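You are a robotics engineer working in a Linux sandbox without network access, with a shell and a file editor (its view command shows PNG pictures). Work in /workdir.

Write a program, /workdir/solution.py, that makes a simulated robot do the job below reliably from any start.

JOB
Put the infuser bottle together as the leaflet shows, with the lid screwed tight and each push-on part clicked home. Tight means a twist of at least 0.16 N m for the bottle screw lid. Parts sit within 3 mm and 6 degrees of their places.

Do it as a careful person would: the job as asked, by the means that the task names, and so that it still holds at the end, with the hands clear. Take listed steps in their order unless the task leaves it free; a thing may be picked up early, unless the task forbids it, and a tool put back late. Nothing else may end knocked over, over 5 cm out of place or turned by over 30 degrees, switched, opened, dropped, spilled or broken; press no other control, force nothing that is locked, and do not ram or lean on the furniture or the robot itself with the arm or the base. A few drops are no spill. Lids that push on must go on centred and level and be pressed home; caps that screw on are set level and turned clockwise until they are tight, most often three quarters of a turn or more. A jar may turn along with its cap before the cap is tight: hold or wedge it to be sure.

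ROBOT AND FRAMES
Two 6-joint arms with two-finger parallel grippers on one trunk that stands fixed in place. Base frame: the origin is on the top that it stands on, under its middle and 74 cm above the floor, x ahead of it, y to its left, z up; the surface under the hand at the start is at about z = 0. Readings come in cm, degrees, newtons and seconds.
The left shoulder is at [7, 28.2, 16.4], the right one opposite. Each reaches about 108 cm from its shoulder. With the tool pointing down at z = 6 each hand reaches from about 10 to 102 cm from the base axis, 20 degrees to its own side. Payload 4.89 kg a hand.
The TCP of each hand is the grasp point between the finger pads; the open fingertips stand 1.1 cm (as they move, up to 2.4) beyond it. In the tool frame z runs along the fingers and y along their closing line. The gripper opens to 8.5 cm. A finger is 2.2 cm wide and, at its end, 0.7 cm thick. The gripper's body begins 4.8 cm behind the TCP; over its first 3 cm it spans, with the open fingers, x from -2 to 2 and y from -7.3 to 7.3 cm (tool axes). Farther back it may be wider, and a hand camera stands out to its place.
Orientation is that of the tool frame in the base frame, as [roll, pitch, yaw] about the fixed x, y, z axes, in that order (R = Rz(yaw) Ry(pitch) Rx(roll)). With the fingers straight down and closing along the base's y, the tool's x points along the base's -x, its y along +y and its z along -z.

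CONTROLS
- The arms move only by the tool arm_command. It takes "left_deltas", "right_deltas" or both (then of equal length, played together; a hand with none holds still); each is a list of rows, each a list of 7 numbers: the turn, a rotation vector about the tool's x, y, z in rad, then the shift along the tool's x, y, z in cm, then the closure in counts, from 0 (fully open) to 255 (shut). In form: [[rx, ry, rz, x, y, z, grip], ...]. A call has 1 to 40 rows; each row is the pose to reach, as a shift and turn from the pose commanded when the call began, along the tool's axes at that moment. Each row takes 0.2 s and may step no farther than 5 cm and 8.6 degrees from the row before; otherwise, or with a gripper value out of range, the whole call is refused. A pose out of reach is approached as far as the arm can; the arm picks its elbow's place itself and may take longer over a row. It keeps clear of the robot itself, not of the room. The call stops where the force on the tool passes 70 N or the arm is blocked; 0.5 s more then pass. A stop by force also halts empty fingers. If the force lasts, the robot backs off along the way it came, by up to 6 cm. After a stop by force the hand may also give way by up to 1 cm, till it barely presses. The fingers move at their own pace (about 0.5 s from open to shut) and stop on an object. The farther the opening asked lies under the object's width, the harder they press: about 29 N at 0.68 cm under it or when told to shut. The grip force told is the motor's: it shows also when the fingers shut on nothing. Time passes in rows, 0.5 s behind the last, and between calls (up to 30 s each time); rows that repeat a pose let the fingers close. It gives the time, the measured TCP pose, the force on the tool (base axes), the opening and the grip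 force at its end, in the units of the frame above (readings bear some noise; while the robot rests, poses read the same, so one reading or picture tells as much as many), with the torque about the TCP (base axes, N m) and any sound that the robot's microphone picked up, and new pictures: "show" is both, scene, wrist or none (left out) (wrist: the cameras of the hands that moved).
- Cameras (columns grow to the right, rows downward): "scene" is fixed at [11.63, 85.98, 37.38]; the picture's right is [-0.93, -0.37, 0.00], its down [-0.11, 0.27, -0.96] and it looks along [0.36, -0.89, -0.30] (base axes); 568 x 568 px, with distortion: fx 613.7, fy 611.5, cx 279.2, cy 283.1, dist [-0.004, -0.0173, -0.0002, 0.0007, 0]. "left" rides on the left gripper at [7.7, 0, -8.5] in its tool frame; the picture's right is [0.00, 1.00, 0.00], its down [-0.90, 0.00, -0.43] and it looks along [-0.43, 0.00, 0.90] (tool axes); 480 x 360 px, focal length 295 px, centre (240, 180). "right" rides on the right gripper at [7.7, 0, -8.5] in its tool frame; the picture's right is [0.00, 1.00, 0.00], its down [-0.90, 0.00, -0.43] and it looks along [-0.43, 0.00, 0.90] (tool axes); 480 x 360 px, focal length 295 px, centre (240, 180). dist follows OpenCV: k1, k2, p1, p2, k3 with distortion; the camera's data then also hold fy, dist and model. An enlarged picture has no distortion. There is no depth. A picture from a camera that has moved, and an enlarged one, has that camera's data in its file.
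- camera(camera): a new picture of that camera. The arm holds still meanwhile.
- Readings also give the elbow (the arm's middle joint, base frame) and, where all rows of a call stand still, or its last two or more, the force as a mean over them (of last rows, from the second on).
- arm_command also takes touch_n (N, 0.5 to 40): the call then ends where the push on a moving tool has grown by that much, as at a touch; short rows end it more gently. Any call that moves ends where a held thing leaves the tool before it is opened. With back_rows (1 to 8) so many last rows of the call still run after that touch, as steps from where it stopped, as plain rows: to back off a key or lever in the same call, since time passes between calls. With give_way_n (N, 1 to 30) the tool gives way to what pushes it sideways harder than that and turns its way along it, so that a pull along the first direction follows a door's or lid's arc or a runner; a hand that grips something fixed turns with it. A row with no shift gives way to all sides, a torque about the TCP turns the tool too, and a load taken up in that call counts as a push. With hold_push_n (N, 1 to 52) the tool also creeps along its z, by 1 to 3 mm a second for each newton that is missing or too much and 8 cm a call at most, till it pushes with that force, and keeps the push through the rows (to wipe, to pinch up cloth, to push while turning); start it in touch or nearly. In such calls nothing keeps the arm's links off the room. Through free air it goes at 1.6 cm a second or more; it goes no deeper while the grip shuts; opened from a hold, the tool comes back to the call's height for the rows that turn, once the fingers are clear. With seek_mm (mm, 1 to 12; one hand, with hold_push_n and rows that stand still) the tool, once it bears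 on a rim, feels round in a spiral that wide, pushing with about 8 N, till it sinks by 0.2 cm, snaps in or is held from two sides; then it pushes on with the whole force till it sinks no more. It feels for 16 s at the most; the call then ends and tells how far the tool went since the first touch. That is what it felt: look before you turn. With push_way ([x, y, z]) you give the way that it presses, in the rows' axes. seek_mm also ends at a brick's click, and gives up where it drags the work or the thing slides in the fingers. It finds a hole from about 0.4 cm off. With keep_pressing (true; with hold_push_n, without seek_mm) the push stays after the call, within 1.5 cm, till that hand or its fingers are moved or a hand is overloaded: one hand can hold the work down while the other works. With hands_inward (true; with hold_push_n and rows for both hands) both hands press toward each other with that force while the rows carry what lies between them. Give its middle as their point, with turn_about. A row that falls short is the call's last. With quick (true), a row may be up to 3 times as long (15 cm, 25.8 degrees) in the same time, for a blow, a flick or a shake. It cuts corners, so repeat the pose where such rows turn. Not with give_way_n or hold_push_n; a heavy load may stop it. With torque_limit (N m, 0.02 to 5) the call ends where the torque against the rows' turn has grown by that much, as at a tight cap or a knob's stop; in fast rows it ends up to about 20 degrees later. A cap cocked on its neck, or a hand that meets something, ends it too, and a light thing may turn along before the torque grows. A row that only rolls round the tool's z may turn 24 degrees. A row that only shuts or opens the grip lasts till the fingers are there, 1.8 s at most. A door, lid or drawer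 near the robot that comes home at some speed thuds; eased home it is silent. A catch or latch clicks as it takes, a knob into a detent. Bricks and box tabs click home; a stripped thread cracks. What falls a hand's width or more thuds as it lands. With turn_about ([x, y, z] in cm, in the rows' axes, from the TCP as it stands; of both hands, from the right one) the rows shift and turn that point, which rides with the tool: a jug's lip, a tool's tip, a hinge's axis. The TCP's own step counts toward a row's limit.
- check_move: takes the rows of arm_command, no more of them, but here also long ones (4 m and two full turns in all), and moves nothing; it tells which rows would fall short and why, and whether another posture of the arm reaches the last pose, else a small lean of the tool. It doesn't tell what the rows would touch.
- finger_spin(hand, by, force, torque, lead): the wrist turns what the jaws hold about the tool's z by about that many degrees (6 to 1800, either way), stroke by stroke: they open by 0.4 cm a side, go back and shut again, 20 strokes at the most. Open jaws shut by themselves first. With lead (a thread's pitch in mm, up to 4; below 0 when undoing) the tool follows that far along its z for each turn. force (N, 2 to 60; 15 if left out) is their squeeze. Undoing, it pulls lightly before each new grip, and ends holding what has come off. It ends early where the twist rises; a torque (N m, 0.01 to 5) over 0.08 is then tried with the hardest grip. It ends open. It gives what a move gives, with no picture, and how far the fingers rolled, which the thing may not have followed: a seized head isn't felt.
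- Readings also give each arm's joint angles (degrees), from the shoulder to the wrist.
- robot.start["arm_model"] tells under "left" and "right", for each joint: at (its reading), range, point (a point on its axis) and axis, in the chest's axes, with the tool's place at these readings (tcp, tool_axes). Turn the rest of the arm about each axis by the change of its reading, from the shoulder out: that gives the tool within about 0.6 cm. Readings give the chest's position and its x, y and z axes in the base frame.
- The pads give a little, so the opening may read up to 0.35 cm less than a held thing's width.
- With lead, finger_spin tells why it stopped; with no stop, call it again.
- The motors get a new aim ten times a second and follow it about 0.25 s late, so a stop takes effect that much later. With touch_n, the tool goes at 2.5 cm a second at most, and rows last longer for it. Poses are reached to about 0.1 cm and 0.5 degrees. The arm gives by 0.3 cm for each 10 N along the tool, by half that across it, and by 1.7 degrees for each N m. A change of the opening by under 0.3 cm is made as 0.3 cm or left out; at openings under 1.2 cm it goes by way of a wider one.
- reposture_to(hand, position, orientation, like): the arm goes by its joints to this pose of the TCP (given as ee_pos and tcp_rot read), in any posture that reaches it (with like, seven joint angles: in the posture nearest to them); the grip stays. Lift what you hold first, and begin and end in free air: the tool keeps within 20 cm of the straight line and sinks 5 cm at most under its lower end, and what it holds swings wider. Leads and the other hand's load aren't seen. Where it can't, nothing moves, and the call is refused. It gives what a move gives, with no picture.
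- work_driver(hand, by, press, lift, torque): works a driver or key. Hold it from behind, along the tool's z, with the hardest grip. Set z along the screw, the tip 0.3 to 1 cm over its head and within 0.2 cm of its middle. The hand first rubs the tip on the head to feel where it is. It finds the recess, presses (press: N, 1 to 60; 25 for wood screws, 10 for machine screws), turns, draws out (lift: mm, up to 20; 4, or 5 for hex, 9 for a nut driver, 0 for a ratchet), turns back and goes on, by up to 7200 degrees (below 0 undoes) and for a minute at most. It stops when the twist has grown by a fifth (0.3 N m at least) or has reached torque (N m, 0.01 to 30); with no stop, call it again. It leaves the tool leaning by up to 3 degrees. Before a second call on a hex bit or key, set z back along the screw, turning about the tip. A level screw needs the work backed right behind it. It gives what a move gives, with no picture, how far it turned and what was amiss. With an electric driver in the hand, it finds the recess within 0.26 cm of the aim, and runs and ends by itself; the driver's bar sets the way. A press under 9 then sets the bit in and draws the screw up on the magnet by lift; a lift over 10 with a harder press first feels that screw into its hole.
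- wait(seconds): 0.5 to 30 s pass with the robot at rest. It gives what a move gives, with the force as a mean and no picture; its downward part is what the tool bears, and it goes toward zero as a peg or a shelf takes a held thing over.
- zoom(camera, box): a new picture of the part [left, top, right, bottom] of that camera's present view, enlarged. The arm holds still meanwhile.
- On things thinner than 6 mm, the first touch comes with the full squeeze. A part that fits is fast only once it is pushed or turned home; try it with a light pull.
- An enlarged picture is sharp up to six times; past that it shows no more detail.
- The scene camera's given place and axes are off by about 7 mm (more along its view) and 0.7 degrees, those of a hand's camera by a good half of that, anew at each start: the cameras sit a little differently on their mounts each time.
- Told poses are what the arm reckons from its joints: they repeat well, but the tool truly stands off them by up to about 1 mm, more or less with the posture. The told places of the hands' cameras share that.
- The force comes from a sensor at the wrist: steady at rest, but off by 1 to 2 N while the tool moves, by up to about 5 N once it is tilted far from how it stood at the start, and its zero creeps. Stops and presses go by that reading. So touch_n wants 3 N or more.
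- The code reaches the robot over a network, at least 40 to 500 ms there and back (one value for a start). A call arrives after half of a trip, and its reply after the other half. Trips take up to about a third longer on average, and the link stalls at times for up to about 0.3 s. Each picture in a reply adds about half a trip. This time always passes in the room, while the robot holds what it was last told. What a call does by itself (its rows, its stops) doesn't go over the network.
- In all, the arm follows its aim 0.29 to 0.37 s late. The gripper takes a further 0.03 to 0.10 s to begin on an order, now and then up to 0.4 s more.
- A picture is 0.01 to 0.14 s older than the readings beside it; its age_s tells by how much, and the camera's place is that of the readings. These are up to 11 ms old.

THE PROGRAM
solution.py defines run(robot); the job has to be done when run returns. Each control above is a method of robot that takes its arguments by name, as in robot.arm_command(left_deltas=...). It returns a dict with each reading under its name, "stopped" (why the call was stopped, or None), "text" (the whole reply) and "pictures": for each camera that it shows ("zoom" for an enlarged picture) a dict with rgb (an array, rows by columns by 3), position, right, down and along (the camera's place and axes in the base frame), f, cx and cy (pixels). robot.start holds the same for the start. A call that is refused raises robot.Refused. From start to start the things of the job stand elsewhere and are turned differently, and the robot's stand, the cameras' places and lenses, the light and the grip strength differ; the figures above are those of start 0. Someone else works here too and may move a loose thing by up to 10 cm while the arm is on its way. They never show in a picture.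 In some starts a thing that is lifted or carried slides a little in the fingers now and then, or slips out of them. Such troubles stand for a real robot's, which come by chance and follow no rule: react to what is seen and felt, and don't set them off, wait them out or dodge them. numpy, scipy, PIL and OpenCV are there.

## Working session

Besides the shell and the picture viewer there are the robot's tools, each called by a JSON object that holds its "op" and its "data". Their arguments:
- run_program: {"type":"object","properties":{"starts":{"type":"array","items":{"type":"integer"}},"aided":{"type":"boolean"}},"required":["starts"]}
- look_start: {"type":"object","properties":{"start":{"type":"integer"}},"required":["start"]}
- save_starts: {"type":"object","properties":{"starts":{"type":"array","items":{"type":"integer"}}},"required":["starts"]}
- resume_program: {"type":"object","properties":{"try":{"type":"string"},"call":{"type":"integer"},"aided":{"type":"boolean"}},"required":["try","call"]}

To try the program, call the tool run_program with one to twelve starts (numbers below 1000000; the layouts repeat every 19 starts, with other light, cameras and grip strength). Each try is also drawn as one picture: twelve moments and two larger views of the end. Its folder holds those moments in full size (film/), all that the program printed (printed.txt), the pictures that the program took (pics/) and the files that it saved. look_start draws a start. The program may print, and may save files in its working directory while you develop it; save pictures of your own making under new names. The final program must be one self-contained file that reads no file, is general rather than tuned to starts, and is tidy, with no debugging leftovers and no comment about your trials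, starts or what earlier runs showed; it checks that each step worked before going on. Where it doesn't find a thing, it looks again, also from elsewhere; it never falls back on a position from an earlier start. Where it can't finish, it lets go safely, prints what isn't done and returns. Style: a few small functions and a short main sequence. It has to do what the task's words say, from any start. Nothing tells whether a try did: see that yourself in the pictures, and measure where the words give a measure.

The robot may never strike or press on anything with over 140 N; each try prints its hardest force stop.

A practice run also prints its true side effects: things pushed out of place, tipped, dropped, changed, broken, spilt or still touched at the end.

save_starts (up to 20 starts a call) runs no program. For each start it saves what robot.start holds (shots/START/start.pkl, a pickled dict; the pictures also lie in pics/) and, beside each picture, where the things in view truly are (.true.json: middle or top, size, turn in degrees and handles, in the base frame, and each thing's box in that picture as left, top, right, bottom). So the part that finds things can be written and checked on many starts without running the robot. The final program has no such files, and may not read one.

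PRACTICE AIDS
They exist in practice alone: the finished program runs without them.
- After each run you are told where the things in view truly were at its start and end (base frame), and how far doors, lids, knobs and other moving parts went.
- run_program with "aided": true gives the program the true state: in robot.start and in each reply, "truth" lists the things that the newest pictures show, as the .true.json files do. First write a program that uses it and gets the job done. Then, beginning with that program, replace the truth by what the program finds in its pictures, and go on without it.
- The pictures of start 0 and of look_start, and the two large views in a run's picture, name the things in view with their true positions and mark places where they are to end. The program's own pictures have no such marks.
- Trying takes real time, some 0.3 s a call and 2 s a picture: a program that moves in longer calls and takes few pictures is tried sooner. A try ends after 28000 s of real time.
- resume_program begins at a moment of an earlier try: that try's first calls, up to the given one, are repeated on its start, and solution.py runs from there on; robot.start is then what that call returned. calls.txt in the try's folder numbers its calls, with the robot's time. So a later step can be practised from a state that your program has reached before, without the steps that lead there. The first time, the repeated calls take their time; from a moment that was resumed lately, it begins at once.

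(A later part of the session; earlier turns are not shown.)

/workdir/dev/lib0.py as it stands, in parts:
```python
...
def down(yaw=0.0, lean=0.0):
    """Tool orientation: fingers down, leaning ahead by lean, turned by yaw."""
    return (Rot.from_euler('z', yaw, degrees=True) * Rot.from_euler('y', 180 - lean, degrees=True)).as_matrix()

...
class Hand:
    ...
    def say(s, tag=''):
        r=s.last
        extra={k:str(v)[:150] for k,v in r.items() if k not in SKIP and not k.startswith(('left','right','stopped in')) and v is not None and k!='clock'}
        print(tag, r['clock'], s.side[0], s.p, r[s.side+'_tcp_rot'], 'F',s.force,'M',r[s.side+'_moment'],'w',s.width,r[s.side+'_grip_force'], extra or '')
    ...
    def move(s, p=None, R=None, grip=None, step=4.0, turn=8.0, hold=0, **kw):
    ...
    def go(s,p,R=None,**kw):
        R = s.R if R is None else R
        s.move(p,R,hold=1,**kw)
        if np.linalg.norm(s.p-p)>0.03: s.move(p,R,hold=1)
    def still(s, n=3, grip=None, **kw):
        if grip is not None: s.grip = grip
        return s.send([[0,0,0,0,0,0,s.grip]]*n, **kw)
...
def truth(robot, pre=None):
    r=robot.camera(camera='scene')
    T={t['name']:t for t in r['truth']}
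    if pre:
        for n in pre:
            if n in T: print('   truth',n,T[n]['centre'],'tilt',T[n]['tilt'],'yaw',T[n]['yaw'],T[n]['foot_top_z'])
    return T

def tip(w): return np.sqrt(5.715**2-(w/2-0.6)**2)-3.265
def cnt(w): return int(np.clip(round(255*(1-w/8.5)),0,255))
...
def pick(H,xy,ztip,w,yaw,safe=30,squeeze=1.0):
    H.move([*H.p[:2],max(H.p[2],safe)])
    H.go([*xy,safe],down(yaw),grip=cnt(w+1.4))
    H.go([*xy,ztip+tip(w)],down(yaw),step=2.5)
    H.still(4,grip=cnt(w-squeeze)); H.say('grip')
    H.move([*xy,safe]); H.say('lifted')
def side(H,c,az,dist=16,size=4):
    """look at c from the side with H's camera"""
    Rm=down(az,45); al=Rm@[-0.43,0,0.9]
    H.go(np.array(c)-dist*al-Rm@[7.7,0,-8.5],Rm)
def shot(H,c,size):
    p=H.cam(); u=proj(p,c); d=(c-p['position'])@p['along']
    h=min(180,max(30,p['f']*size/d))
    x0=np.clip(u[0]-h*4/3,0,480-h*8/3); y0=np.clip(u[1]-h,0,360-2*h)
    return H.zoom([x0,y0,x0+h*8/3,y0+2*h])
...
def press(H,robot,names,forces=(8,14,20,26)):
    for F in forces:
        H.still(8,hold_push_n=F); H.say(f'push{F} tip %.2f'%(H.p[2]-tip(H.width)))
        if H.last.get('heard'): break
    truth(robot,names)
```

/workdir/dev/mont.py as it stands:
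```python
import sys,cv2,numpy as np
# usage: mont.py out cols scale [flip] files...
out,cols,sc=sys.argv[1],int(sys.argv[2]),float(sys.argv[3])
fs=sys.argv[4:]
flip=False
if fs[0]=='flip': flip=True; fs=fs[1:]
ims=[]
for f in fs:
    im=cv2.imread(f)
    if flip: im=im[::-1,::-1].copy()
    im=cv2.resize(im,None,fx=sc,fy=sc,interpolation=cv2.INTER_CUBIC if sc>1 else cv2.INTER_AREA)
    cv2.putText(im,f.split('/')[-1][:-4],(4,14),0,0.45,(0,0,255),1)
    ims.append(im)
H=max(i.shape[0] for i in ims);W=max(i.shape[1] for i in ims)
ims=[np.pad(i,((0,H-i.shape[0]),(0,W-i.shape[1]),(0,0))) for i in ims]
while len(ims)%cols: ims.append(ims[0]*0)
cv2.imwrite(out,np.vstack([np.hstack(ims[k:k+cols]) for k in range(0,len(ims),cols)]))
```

View /workdir/tmp/a.png

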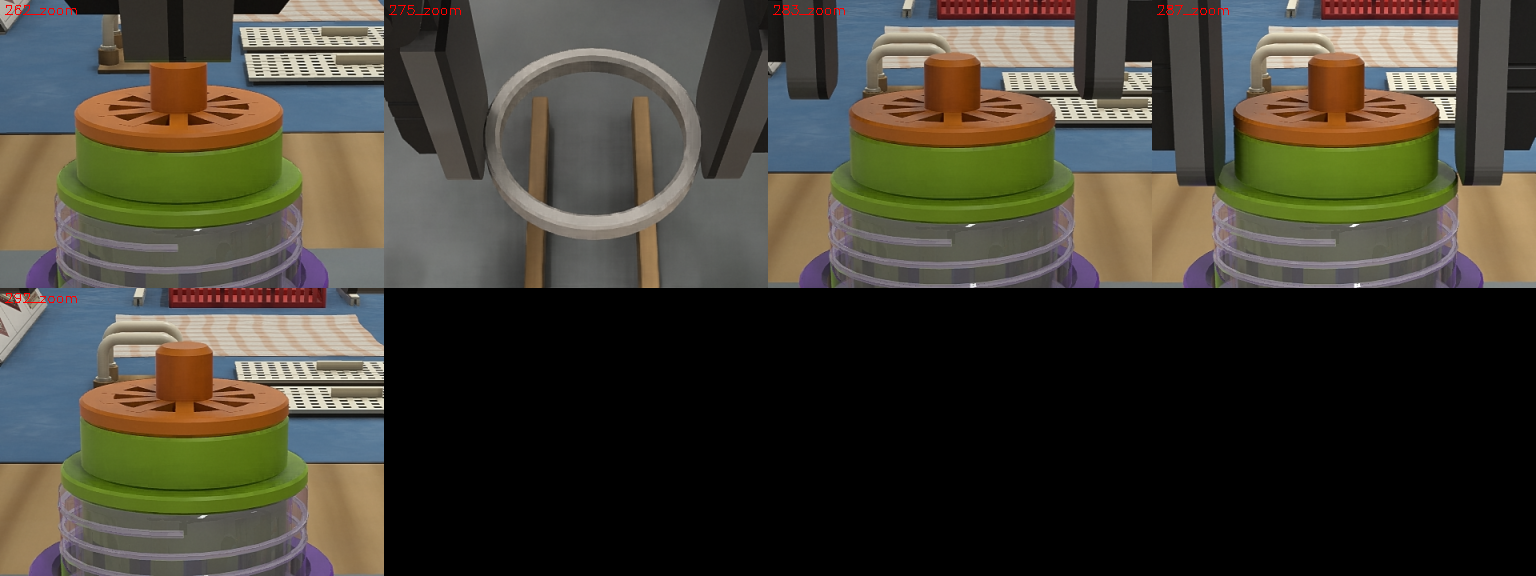

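```bash
cd /workdir; cat dev/lib0.py > solution.py; cat >> solution.py <<'EOF'
def run(robot):
    L, R = Hand(robot,'left'), Hand(robot,'right')
    R.go([24,-18,26],down(90),grip=cnt(5.4))
    for w in (4.35,4.28,4.2,4.1,4.0,3.8):
        T=truth(robot); xy=T['seal ring']['centre'][:2]
        if abs(xy[0]-24)>0.6 or abs(T['seal ring']['centre'][2]-2)>0.2: break
        R.go([*xy,1.7+tip(4.3)],down(90),grip=cnt(5.4),step=3)
        R.still(4,grip=cnt(w)); out=[w,R.width,R.last['right_grip_force']]
        for st in (0.3,0.6,1.2,2.4):
            R.move([*xy,8.5],step=st); out+=[(R.width,R.last['right_grip_force'],round(truth(robot)['seal ring']['centre'][2]-R.p[2],2))]
            if st==0.3: shot(R,np.array([*xy,6.5]),2.6)
            R.move([*xy,4.5],step=st)
        print(out)
        R.move([*xy,1.72+tip(4.3)],step=0.3); R.still(3,grip=cnt(5.4))
EOF
```

```text
(no output)
```

{"op": "resume_program", "data": {"try": "runs/012_start10", "call": 221, "aided": true}}

```text
start 10: the program ran to its end; ended at 448 s after 122 calls; force stops 0; side effects: none; picture: runs/015_start10/film.png
truly, at the start (base frame, cm): grip sleeve middle [32.0, 10.9, 3.4], turned -156.0 degrees; carry loop middle [24.0, 22.2, 2.0], turned -90.0 degrees; infuser basket middle [31.8, 26.9, 5.8], turned -99.0 degrees; ice stick middle [44.7, -0.6, 4.8], turned 112.0 degrees; seal ring middle [24.0, -18.0, 2.0], turned -90.0 degrees; bottle body middle [41.0, 15.0, 8.4], turned -90.0 degrees; ice stick stopper middle [38.6, -33.2, 1.9], turned -101.0 degrees; strainer middle [32.5, -18.0, 2.6], turned -90.0 degrees; bottle screw lid middle [38.4, -1.1, 3.3], turned 70.0 degrees; drinking spout middle [18.8, -21.6, 2.3], turned 60.0 degrees; spout cap middle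 [31.5, -26.7, 2.1], turned 47.0 degrees; bottle leaflet middle [59.8, -6.0, 13.3], turned -90.0 degrees; purple stock tumbler middle [63.0, -52.5, 4.5], turned 90.0 degrees; red stock tumbler middle [62.5, -61.0, 4.5], turned 90.0 degrees; bottle work board middle [32.5, -6.0, 1.1], turned -90.0 degrees; yellow stock tumbler middle [63.5, 40.5, 4.5], turned 90.0 degrees
truly, at the end (base frame, cm): grip sleeve middle [28.9, -6.2, 5.8], turned -162.0 degrees; carry loop middle [29.0, -7.7, 14.4], turned -89.0 degrees; infuser basket middle [28.9, -6.2, 12.7], turned -99.0 degrees; ice stick middle [28.9, -6.3, 12.1], turned 70.0 degrees; seal ring middle [23.5, -17.9, 2.0], turned -89.0 degrees; bottle body middle [28.9, -6.2, 8.8], turned -90.0 degrees; ice stick stopper middle [38.7, -33.3, 1.9], turned -101.0 degrees; strainer middle [28.9, -6.2, 17.9], turned -90.0 degrees; bottle screw lid middle [38.4, -1.1, 3.3], turned 70.0 degrees; drinking spout middle [18.8, -21.6, 2.3], turned 60.0 degrees; spout cap middle [31.5, -26.7, 2.1], turned 47.0 degrees; bottle boot middle [28.9, -6.2, 2.1], turned -90.0 degrees; bottle work board middle [32.5, -6.0, 1.1], turned -90.0 degrees; bottle leaflet middle [59.8, -6.0, 13.3], turned -90.0 degrees
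[4.35, 4.41, 0.5, (4.35, 0.1, np.float64(-6.49)), (4.35, 0.2, np.float64(-6.5)), (4.35, 0.0, np.float64(-6.42)), (4.35, 0.0, np.float64(-6.52))]
[4.28, 4.29, 0.6, (4.23, 0.1, np.float64(-6.48)), (4.23, 0.1, np.float64(-6.49)), (4.23, 0.1, np.float64(-6.42)), (4.23, 0.1, np.float64(-6.45))]
[4.2, 4.32, 1.1, (4.23, 0.0, np.float64(-6.51)), (4.23, 0.0, np.float64(-6.46)), (4.23, 0.1, np.float64(-6.44)), (4.23, 0.1, np.float64(-6.48))]
[4.1, 4.11, 0.4, (4.08, 0.0, np.float64(-6.48)), (4.08, 0.0, np.float64(-6.47)), (4.08, 0.1, np.float64(-6.46)), (4.08, 0.1, np.float64(-6.46))]
[4.0, 4.08, 1.1, (4.08, 0.1, np.float64(-6.41)), (4.08, 0.0, np.float64(-6.48)), (4.08, 0.1, np.float64(-6.52)), (4.08, 0.1, np.float64(-6.49))]
[3.8, 3.84, 1.1, (3.81, 0.0, np.float64(-6.49)), (3.81, 0.0, np.float64(-6.47)), (3.81, 0.1, np.float64(-6.49)), (3.81, 0.0, np.float64(-6.46))]
```

```bash
cd /workdir; python3 dev/mont.py tmp/a.png 3 0.8 flip $(ls runs/015_start10/pics/*zoom.png | tail -6)
```

```text
(no output)
```

View /workdir/tmp/a.png

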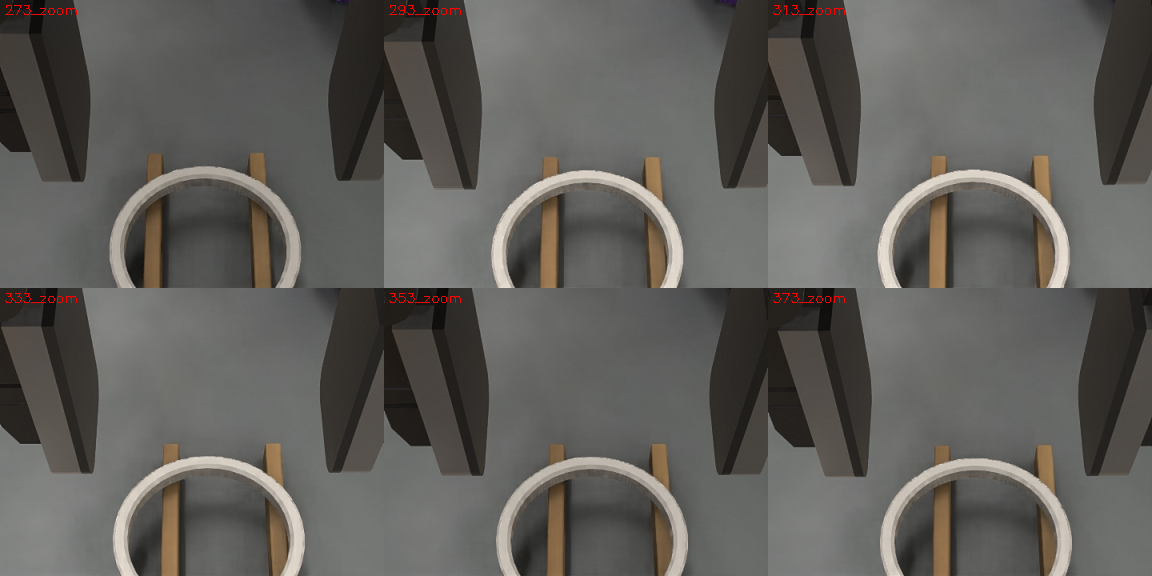

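```bash
cd /workdir
cat dev/lib0.py > solution.py; cat >> solution.py <<'EOF'
def run(robot):
    L, R = Hand(robot,'left'), Hand(robot,'right')
    B=np.array([28.88,-6.22]); C=np.array([*B,17.5])
    side(L,[*B,15],-90,22); L.still(2,grip=0)
    R.grip=255
    err=np.array([0.0,0.1,0])
    far=-(down(90)@[0,1,0])
    def ring(shift,z,tilt,**kw):
        Rm=down(90)@Rot.from_euler('x',-tilt,degrees=True).as_matrix()
        c=np.array([*B,z])+err+far*shift
        R.move(c-Rm@[0,-1.9,tip(.6)+0.02],Rm,**kw); R.say(f'{shift} {z} {tilt}'); shot(L,C,2.5)
    ring(0.6,19.2,14,step=0.5,turn=3,hold=1)
    ring(0.6,18.1,14,step=0.2,turn=3,hold=1)
    ring(-0.15,18.0,14,step=0.1,turn=3,hold=1)
    ring(-0.15,17.72,8,step=0.1,turn=1,hold=1)
    truth(robot,['seal ring','infuser basket'])
    R.still(3,grip=cnt(1.0)); R.say('open'); shot(L,C,2.5);truth(robot,['seal ring'])
    R.move(R.p+[0,0,2]); shot(L,C,2.5);T=truth(robot,['seal ring','infuser basket'])
    B=np.array(T['infuser basket']['centre'][:2])
    R.go([*B,22],down(90),grip=cnt(3.9))
    R.move([*B,18.5],step=0.15,touch_n=3); R.say('touch tip %.2f'%(R.p[2]-tip(R.width))); shot(L,C,2.5)
    if R.p[2]-tip(R.width)<17.3: press(R,robot,['seal ring'],(8,14,20,26))
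    R.move([*B,26]); shot(L,C,2.5)
EOF
```

```text
(no output)
```

{"op": "resume_program", "data": {"try": "runs/012_start10", "call": 239, "aided": true}}

```text
start 10: the program ran to its end; ended at 352 s after 37 calls; force stops 0; side effects: none; picture: runs/016_start10/film.png
truly, at the start (base frame, cm): grip sleeve middle [32.0, 10.9, 3.4], turned -156.0 degrees; carry loop middle [24.0, 22.2, 2.0], turned -90.0 degrees; infuser basket middle [31.8, 26.9, 5.8], turned -99.0 degrees; ice stick middle [44.7, -0.6, 4.8], turned 112.0 degrees; seal ring middle [24.0, -18.0, 2.0], turned -90.0 degrees; bottle body middle [41.0, 15.0, 8.4], turned -90.0 degrees; ice stick stopper middle [38.6, -33.2, 1.9], turned -101.0 degrees; strainer middle [32.5, -18.0, 2.6], turned -90.0 degrees; bottle screw lid middle [38.4, -1.1, 3.3], turned 70.0 degrees; drinking spout middle [18.8, -21.6, 2.3], turned 60.0 degrees; spout cap middle [31.5, -26.7, 2.1], turned 47.0 degrees; bottle leaflet middle [59.8, -6.0, 13.3], turned -90.0 degrees; purple stock tumbler middle [63.0, -52.5, 4.5], turned 90.0 degrees; red stock tumbler middle [62.5, -61.0, 4.5], turned 90.0 degrees; bottle work board middle [32.5, -6.0, 1.1], turned -90.0 degrees; yellow stock tumbler middle [63.5, 40.5, 4.5], turned 90.0 degrees
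truly, at the end (base frame, cm): grip sleeve middle [29.2, -6.0, 5.8], turned -161.0 degrees; carry loop middle [29.3, -7.6, 14.4], turned -89.0 degrees; infuser basket middle [29.1, -6.1, 12.7], turned -99.0 degrees; ice stick middle [28.9, -6.1, 12.1], turned 71.0 degrees; seal ring middle [28.3, -6.1, 17.6], turned 2.0 degrees; bottle body middle [29.2, -6.1, 8.8], turned -90.0 degrees; ice stick stopper middle [38.7, -33.3, 1.9], turned -101.0 degrees; strainer middle [29.1, -6.1, 17.9], turned -79.0 degrees; bottle screw lid middle [38.4, -1.1, 3.3], turned 70.0 degrees; drinking spout middle [18.8, -21.6, 2.3], turned 60.0 degrees; bottle boot middle [29.2, -6.1, 2.1], turned -90.0 degrees; bottle work board middle [32.5, -6.0, 1.1], turned -90.0 degrees; bottle leaflet middle [59.8, -6.0, 13.3], turned -90.0 degrees
0.6 19.2 14 320.8 r [28.24 -6.13 21.99] [166.2, -0.1, -90.2] F [-0.9 -0.3 -0.7] M [0.04, -0.1, -0.01] w 0.69 27.6 
0.6 18.1 14 323.2 r [28.29 -6.12 21.22] [165.9, 0.0, -90.2] F [-1.2 -0.2  7.3] M [-0.04, -0.09, 0.0] w 0.63 27.6 
-0.15 18.0 14 326.2 r [27.63 -6.02 21.23] [166.3, 0.1, -89.8] F [ 1.  -0.3 15.4] M [-0.04, -0.16, -0.01] w 0.63 26.9 
-0.15 17.72 8 329.3 r [27.   -6.18 20.24] [172.1, 0.1, -89.8] F [-2.6  0.3 12.2] M [0.04, -0.1, -0.01] w 0.69 28.0 
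   truth seal ring [28.6, -6.2, 18.1] tilt 1 yaw -2.0 [17.8, 18.4]
   truth infuser basket [28.9, -6.2, 12.6] tilt 0 yaw -99.0 [7.8, 17.5]
open 332.0 r [26.99 -6.17 20.37] [172.1, 0.1, -89.8] F [-1.5 -0.4  1.4] M [0.04, -0.17, -0.01] w 0.96 0.1 
   truth seal ring [28.6, -6.1, 17.7] tilt 25 yaw 0.0 [16.3, 19.1]
   truth seal ring [28.5, -6.0, 17.7] tilt 26 yaw 1.0 [16.3, 19.2]
   truth infuser basket [28.9, -6.2, 12.7] tilt 0 yaw -99.0 [7.8, 17.5]
touch tip 17.18 340.7 r [28.94 -6.19 19.46] [-180.0, -0.3, -90.2] F [-1.  -0.2  0.4] M [0.01, -0.09, 0.02] w 3.93 0.5 {'stopped': "stopped in row 20 (right hand): the force on the tool changed by as much as was asked; the commanded pose now lies on the row's line, as far along as "}
push8 tip 17.11 343.2 r [28.95 -6.15 19.39] [179.8, -0.3, -90.2] F [-1.4 -1.   7.7] M [0.0, 0.1, 0.02] w 3.96 1.6 
push14 tip 17.08 345.6 r [28.92 -6.16 19.35] [179.5, -0.3, -90.2] F [-3.7 -1.6 13.5] M [-0.05, 0.32, 0.0] w 4.05 3.0 
push20 tip 16.97 347.9 r [28.91 -6.17 19.21] [179.6, 0.0, -90.1] F [-3.9 -0.8 19.5] M [-0.04, 0.25, 0.02] w 4.29 7.7 
push26 tip 16.85 350.2 r [28.94 -6.13 19.07] [179.5, -0.1, -90.1] F [-4.5 -1.2 25.7] M [-0.17, 0.34, 0.02] w 4.44 11.7 
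   truth seal ring [28.5, -6.0, 17.8] tilt 34 yaw 1.0 [16.4, 19.3]
```

```bash
cd /workdir; python3 dev/mont.py tmp/a.png 4 0.8 flip $(ls runs/016_start10/pics/*zoom.png | tail -8); tail -1 runs/016_start10/calls.txt
```

```text
276 351.6 s zoom
```

View /workdir/tmp/a.png

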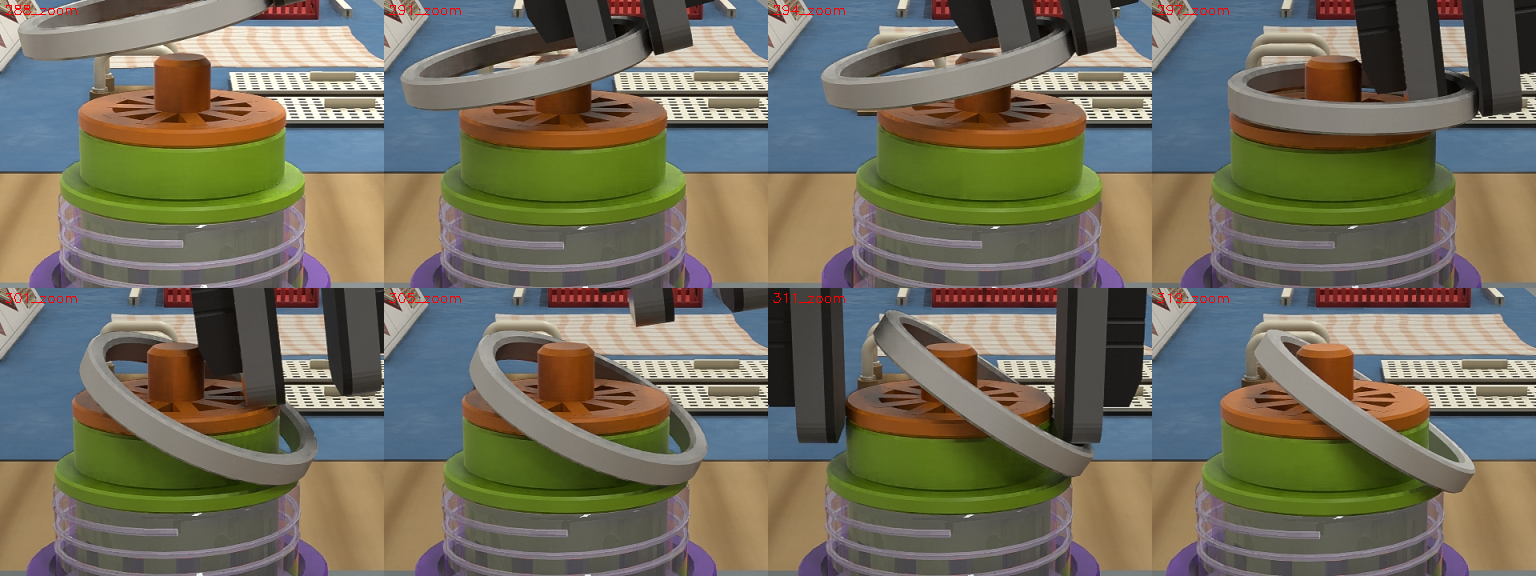

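```bash
cd /workdir; cat dev/lib0.py > solution.py; cat >> solution.py <<'EOF'
def run(robot):
    L, R = Hand(robot,'left'), Hand(robot,'right')
    B=np.array([28.88,-6.22]); C=np.array([*B,17.5])
    side(L,[*B,15],-90,22); L.still(2,grip=0)
    pick(R,np.array([24,-18])+(down(0)@[0,1.9,0])[:2],1.93,0.6,0,safe=26); T=truth(robot,['seal ring'])
    out=R.p[2]-tip(.6)-(T['seal ring']['centre'][2]-0.25); print('stick-out',out)
    out=0.22
    err=np.array([0.0,0.1,0])
    far=-(down(90)@[0,1,0])
    def ring(shift,z,tilt,**kw):
        """z: height of the ring's underside at the gripped wall"""
        Rm=down(90)@Rot.from_euler('x',-tilt,degrees=True).as_matrix()
        c=np.array([*B,z])+err+far*(shift-1.9)
        R.move(c-Rm@[0,0,tip(.6)+out],Rm,**kw); R.say(f'{shift} {z} {tilt}'); shot(L,C,2.5)
    R.go([*(B-1.9*far[:2]),26],down(90))
    ring(-0.4,19.0,-9,step=1,turn=3,hold=1)
    ring(-0.4,17.3,-9,step=0.1,turn=3,touch_n=3)
    z=(R.p+R.R@[0,0,tip(.6)+out])[2]+0.02; print('z',z)
    ring(0.15,z,-9,step=0.08,turn=3,hold=1)
    ring(0.15,z+0.04,1,step=0.1,turn=1,hold=1)
    truth(robot,['seal ring','infuser basket'])
    R.still(3,grip=cnt(1.0)); R.say('open'); shot(L,C,2.5);truth(robot,['seal ring'])
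    R.move(R.p+[0,0,2]); shot(L,C,2.5);T=truth(robot,['seal ring','infuser basket'])
    if T['seal ring']['tilt']>10: return
    B=np.array(T['infuser basket']['centre'][:2])
    R.go([*B,22],down(90),grip=cnt(3.9))
    R.move([*B,18.5],step=0.15,touch_n=3); R.say('touch tip %.2f'%(R.p[2]-tip(R.width))); shot(L,C,2.5)
    press(R,robot,['seal ring'],(8,14,20,26))
    R.move([*B,26]); shot(L,C,2.5)
EOF
```

```text
(no output)
```

{"op": "resume_program", "data": {"try": "runs/012_start10", "call": 221, "aided": true}}

```text
start 10: the program ran to its end; ended at 350 s after 47 calls; force stops 0; side effects: none; picture: runs/017_start10/film.png
truly, at the start (base frame, cm): grip sleeve middle [32.0, 10.9, 3.4], turned -156.0 degrees; carry loop middle [24.0, 22.2, 2.0], turned -90.0 degrees; infuser basket middle [31.8, 26.9, 5.8], turned -99.0 degrees; ice stick middle [44.7, -0.6, 4.8], turned 112.0 degrees; seal ring middle [24.0, -18.0, 2.0], turned -90.0 degrees; bottle body middle [41.0, 15.0, 8.4], turned -90.0 degrees; ice stick stopper middle [38.6, -33.2, 1.9], turned -101.0 degrees; strainer middle [32.5, -18.0, 2.6], turned -90.0 degrees; bottle screw lid middle [38.4, -1.1, 3.3], turned 70.0 degrees; drinking spout middle [18.8, -21.6, 2.3], turned 60.0 degrees; spout cap middle [31.5, -26.7, 2.1], turned 47.0 degrees; bottle leaflet middle [59.8, -6.0, 13.3], turned -90.0 degrees; purple stock tumbler middle [63.0, -52.5, 4.5], turned 90.0 degrees; red stock tumbler middle [62.5, -61.0, 4.5], turned 90.0 degrees; bottle work board middle [32.5, -6.0, 1.1], turned -90.0 degrees; yellow stock tumbler middle [63.5, 40.5, 4.5], turned 90.0 degrees
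truly, at the end (base frame, cm): grip sleeve middle [29.1, -6.1, 5.8], turned -162.0 degrees; carry loop middle [29.1, -7.5, 14.4], turned -89.0 degrees; infuser basket middle [29.1, -6.1, 12.7], turned -97.0 degrees; ice stick middle [29.3, -6.4, 12.1], turned 77.0 degrees; seal ring middle [23.9, -18.3, 2.0], turned -94.0 degrees; bottle body middle [29.1, -6.1, 8.8], turned -90.0 degrees; ice stick stopper middle [38.7, -33.3, 1.9], turned -101.0 degrees; strainer middle [29.1, -6.1, 17.9], turned -88.0 degrees; bottle screw lid middle [38.4, -1.1, 3.3], turned 70.0 degrees; drinking spout middle [18.8, -21.6, 2.3], turned 60.0 degrees; bottle boot middle [29.1, -6.1, 2.1], turned -90.0 degrees; bottle work board middle [32.5, -6.0, 1.1], turned -90.0 degrees; bottle leaflet middle [59.8, -6.0, 13.3], turned -90.0 degrees
grip 309.3 r [ 24.02 -16.06   4.51] [-179.8, 0.4, -180.0] F [-1.4  0.3  4.8] M [0.01, -0.07, 0.0] w 0.0 18.0 
STOP stopped in row 3 (right hand): the held thing left the tool; the commanded pose is now the measured one
lifted 310.4 r [ 23.97 -16.08  12.54] [-179.9, 0.5, -180.0] F [-1.   0.1 -0.2] M [0.0, -0.13, 0.0] w 0.0 22.5 {'stopped': 'stopped in row 3 (right hand): the held thing left the tool; the commanded pose is now the measured one'}
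   truth seal ring [23.9, -18.3, 2.0] tilt 0 yaw -94.0 [1.7, 2.2]
stick-out 8.347879447567275
-0.4 19.0 -9 316.8 r [26.15 -6.16 21.65] [-171.3, 0.0, -90.1] F [-0.4  0.2  0.7] M [-0.02, -0.04, 0.0] w 0.0 22.7 
-0.4 17.3 -9 321.6 r [26.21 -6.12 19.93] [-170.9, 0.0, -90.0] F [-1.1 -0.2  0.8] M [0.05, -0.11, 0.03] w 0.0 22.6 
z 17.321385411292564
0.15 17.321385411292564 -9 324.1 r [26.69 -6.12 19.92] [-170.9, 0.0, -90.0] F [-1.2  0.3  0.5] M [-0.02, -0.13, -0.01] w 0.0 22.5 
0.15 17.361385411292563 1 327.5 r [27.17 -6.11 20.  ] [178.9, 0.0, -89.8] F [-1.2  0.3 -0.7] M [-0.05, -0.12, 0.0] w 0.0 22.9 
   truth seal ring [23.9, -18.3, 2.0] tilt 0 yaw -94.0 [1.7, 2.2]
   truth infuser basket [29.4, -6.2, 12.7] tilt 2 yaw -99.0 [7.8, 17.7]
open 329.4 r [27.17 -6.11 20.  ] [178.9, 0.0, -89.8] F [-1.2  0.3 -0.2] M [-0.04, -0.13, 0.0] w 0.99 0.0 
   truth seal ring [23.9, -18.3, 2.0] tilt 0 yaw -94.0 [1.7, 2.2]
   truth seal ring [23.9, -18.3, 2.0] tilt 0 yaw -94.0 [1.7, 2.2]
   truth infuser basket [29.1, -6.2, 12.7] tilt 0 yaw -100.0 [7.8, 17.5]
touch tip 16.59 338.6 r [29.18 -6.15 18.87] [179.9, -0.1, -90.2] F [-0.7 -0.2  0.7] M [0.03, -0.1, 0.01] w 3.93 0.4 {'stopped': "stopped in row 24 (right hand): the force on the tool changed by as much as was asked; the commanded pose now lies on the row's line, as far along as "}
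push8 tip 16.56 341.2 r [29.18 -6.14 18.84] [179.8, 0.0, -90.2] F [-0.7 -0.4  7.1] M [0.02, 0.03, 0.02] w 3.93 0.6 
push14 tip 16.54 343.5 r [29.17 -6.14 18.82] [179.9, 0.1, -90.2] F [-1.1 -0.1 14.5] M [-0.09, -0.07, 0.01] w 3.99 2.7 
push20 tip 16.52 345.8 r [29.17 -6.15 18.79] [-180.0, 0.3, -90.2] F [-1.5 -0.3 19.5] M [-0.06, 0.04, 0.02] w 4.08 4.9 
push26 tip 16.51 348.1 r [29.2  -6.09 18.77] [-179.9, 0.4, -90.2] F [-2.3 -1.5 26.7] M [-0.03, 0.08, 0.01] w 4.11 6.8 
   truth seal ring [23.9, -18.3, 2.0] tilt 0 yaw -94.0 [1.7, 2.2]
STOP stopped in row 2 (right hand): the held thing left the tool; the commanded pose is now the measured one
```

```bash
cd /workdir; head -5 runs/017_start10/printed.txt | cut -c1-150; python3 dev/mont.py tmp/a.png 4 0.8 flip $(ls runs/017_start10/pics/*zoom.png | tail -8); tail -1 runs/017_start10/calls.txt
```

```text
grip 309.3 r [ 24.02 -16.06   4.51] [-179.8, 0.4, -180.0] F [-1.4  0.3  4.8] M [0.01, -0.07, 0.0] w 0.0 18.0 
STOP stopped in row 3 (right hand): the held thing left the tool; the commanded pose is now the measured one
lifted 310.4 r [ 23.97 -16.08  12.54] [-179.9, 0.5, -180.0] F [-1.   0.1 -0.2] M [0.0, -0.13, 0.0] w 0.0 22.5 {'stopped': 'stopped in row 3 (right han
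   truth seal ring [23.9, -18.3, 2.0] tilt 0 yaw -94.0 [1.7, 2.2]
stick-out 8.347879447567275
268 349.6 s zoom
```

View /workdir/tmp/a.png

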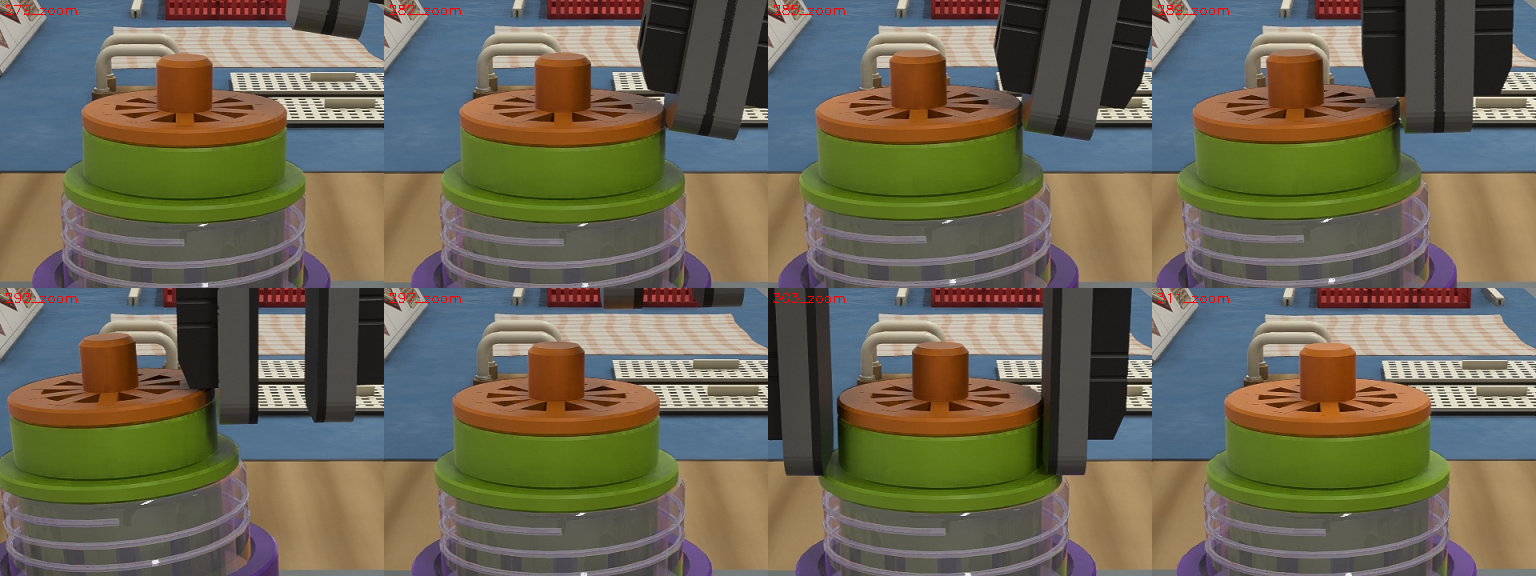

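```bash
cd /workdir && cat dev/lib0.py && ls runs dev tmp | head -100
```

```text
import numpy as np, cv2, pickle
from scipy.spatial.transform import Rotation as Rot

def down(yaw=0.0, lean=0.0):
    """Tool orientation: fingers down, leaning ahead by lean, turned by yaw."""
    return (Rot.from_euler('z', yaw, degrees=True) * Rot.from_euler('y', 180 - lean, degrees=True)).as_matrix()

SKIP=('pictures','text','truth','chest position','chest axes')
class Hand:
    def __init__(s, robot, side):
        s.robot, s.side = robot, side
        s.take(robot.start)
        s.grip = 0 if s.width>8.3 else 255
    def take(s, r):
        s.last = r
        s.p = np.array(r[s.side + '_ee_pos'], float)
        s.R = Rot.from_euler('xyz', r[s.side + '_tcp_rot'], degrees=True).as_matrix()
        s.force = np.array(r[s.side + '_wrist_force'], float)
        s.width = r[s.side + '_width']
        s.joints = r[s.side + '_joint angles']
    def say(s, tag=''):
        r=s.last
        extra={k:str(v)[:150] for k,v in r.items() if k not in SKIP and not k.startswith(('left','right','stopped in')) and v is not None and k!='clock'}
        print(tag, r['clock'], s.side[0], s.p, r[s.side+'_tcp_rot'], 'F',s.force,'M',r[s.side+'_moment'],'w',s.width,r[s.side+'_grip_force'], extra or '')
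    def send(s, rows, **kw):
        r = s.robot.arm_command(**{s.side + '_deltas': [[float(v) for v in r] for r in rows]}, **kw)
        s.take(r)
        return r
    def move(s, p=None, R=None, grip=None, step=4.0, turn=8.0, hold=0, **kw):
        p = s.p if p is None else np.array(p, float)
        R = s.R if R is None else R
        if grip is not None: s.grip = grip
        while True:
            d = s.R.T @ (p - s.p)
            rv = Rot.from_matrix(s.R.T @ R).as_rotvec()
            n = int(max(1, np.ceil(np.linalg.norm(d) / step), np.ceil(np.degrees(np.linalg.norm(rv)) / turn)))
            rows = [[*(rv * k / n), *(d * k / n), s.grip] for k in range(1, n + 1)]
            rows += [rows[-1]] * hold
            r = s.send(rows[:40], **kw)
            if r['stopped'] and 'touch_n' not in kw: print('STOP', r['stopped'])
            if r['stopped'] or len(rows) <= 40:
                return r
    def go(s,p,R=None,**kw):
        R = s.R if R is None else R
        s.move(p,R,hold=1,**kw)
        if np.linalg.norm(s.p-p)>0.03: s.move(p,R,hold=1)
    def still(s, n=3, grip=None, **kw):
        if grip is not None: s.grip = grip
        return s.send([[0,0,0,0,0,0,s.grip]]*n, **kw)
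    def cam(s):
        return s.robot.camera(camera=s.side)['pictures'][s.side]
    def zoom(s, box):
        return s.robot.zoom(camera=s.side, box=[int(v) for v in box])['pictures']['zoom']

def proj(pic, P):
    d = np.asarray(P, float) - pic['position']
    z = d @ pic['along']
    return np.stack([pic['cx'] + pic['f'] * (d @ pic['right']) / z, pic['cy'] + pic['f'] * (d @ pic['down']) / z], -1)

def keep(name, pic):
    pickle.dump(pic, open(name + '.pkl', 'wb'))

def truth(robot, pre=None):
    r=robot.camera(camera='scene')
    T={t['name']:t for t in r['truth']}
    if pre:
        for n in pre:
            if n in T: print('   truth',n,T[n]['centre'],'tilt',T[n]['tilt'],'yaw',T[n]['yaw'],T[n]['foot_top_z'])
    return T

def tip(w): return np.sqrt(5.715**2-(w/2-0.6)**2)-3.265
def cnt(w): return int(np.clip(round(255*(1-w/8.5)),0,255))
def snap(robot,name,c,size=12):
    sc=robot.camera(camera='scene')['pictures']['scene']
    u=proj(sc,c); h=sc['f']*size/((c-sc['position'])@sc['along'])
    robot.zoom(camera='scene',box=[int(v) for v in (max(0,u[0]-h),max(0,u[1]-h),min(568,u[0]+h),min(568,u[1]+h))])
def pick(H,xy,ztip,w,yaw,safe=30,squeeze=1.0):
    H.move([*H.p[:2],max(H.p[2],safe)])
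    H.go([*xy,safe],down(yaw),grip=cnt(w+1.4))
    H.go([*xy,ztip+tip(w)],down(yaw),step=2.5)
    H.still(4,grip=cnt(w-squeeze)); H.say('grip')
    H.move([*xy,safe]); H.say('lifted')
def side(H,c,az,dist=16,size=4):
    """look at c from the side with H's camera"""
    Rm=down(az,45); al=Rm@[-0.43,0,0.9]
    H.go(np.array(c)-dist*al-Rm@[7.7,0,-8.5],Rm)
def shot(H,c,size):
    p=H.cam(); u=proj(p,c); d=(c-p['position'])@p['along']
    h=min(180,max(30,p['f']*size/d))
    x0=np.clip(u[0]-h*4/3,0,480-h*8/3); y0=np.clip(u[1]-h,0,360-2*h)
    return H.zoom([x0,y0,x0+h*8/3,y0+2*h])
def top(H,c,yaw,size=3,h=14):
    Rm=down(yaw,-8); H.go(np.array(c)+[0,0,h]-Rm@[7.7,0,-8.5],Rm); return shot(H,np.array(c),size)
def press(H,robot,names,forces=(8,14,20,26)):
    for F in forces:
        H.still(8,hold_push_n=F); H.say(f'push{F} tip %.2f'%(H.p[2]-tip(H.width)))
        if H.last.get('heard'): break
    truth(robot,names)
dev:
grid.py
lib0.py
mont.py

runs:
002_start1
003_start0
004_start4
005_start10
006_start10
007_start10
008_start10
009_start10
010_start10
011_start10
012_start10
013_start10
014_start10
015_start10
016_start10
017_start10

tmp:
a.png
b.png
c.png
g_front_0.png
g_front_190.png
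g_front_255.png
g_front_80.png
g_frontz_0.png
g_frontz_190.png
g_frontz_255.png
g_frontz_80.png
g_own_0.png
g_own_190.png
g_own_255.png
g_own_80.png
g_side_open.png
m0.png
m12.png
m18.png
m6.png
obl_bottle_body.png
obl_bottle_boot.png
obl_bottle_screw_lid.png
obl_carry_loop.png
obl_drinking_spout.png
obl_grip_sleeve.png
obl_ice_stick.png
obl_ice_stick_stopper.png
obl_infuser_basket.png
obl_seal_ring.png
obl_spout_cap.png
obl_strainer.png
side_bottle_body.png
side_bottle_boot.png
side_bottle_screw_lid.png
side_carry_loop.png
side_drinking_spout.png
side_grip_sleeve.png
side_ice_stick.png
side_ice_stick_stopper.png
side_infuser_basket.png
side_seal_ring.png
side_spout_cap.png
side_strainer.png
top_bottle_body.png
top_bottle_boot.png
top_bottle_screw_lid.png
top_carry_loop.png
top_drinking_spout.png
top_grip_sleeve.png
top_ice_stick.png
top_ice_stick_stopper.png
top_infuser_basket.png
top_seal_ring.png
top_spout_cap.png
top_strainer.png
```

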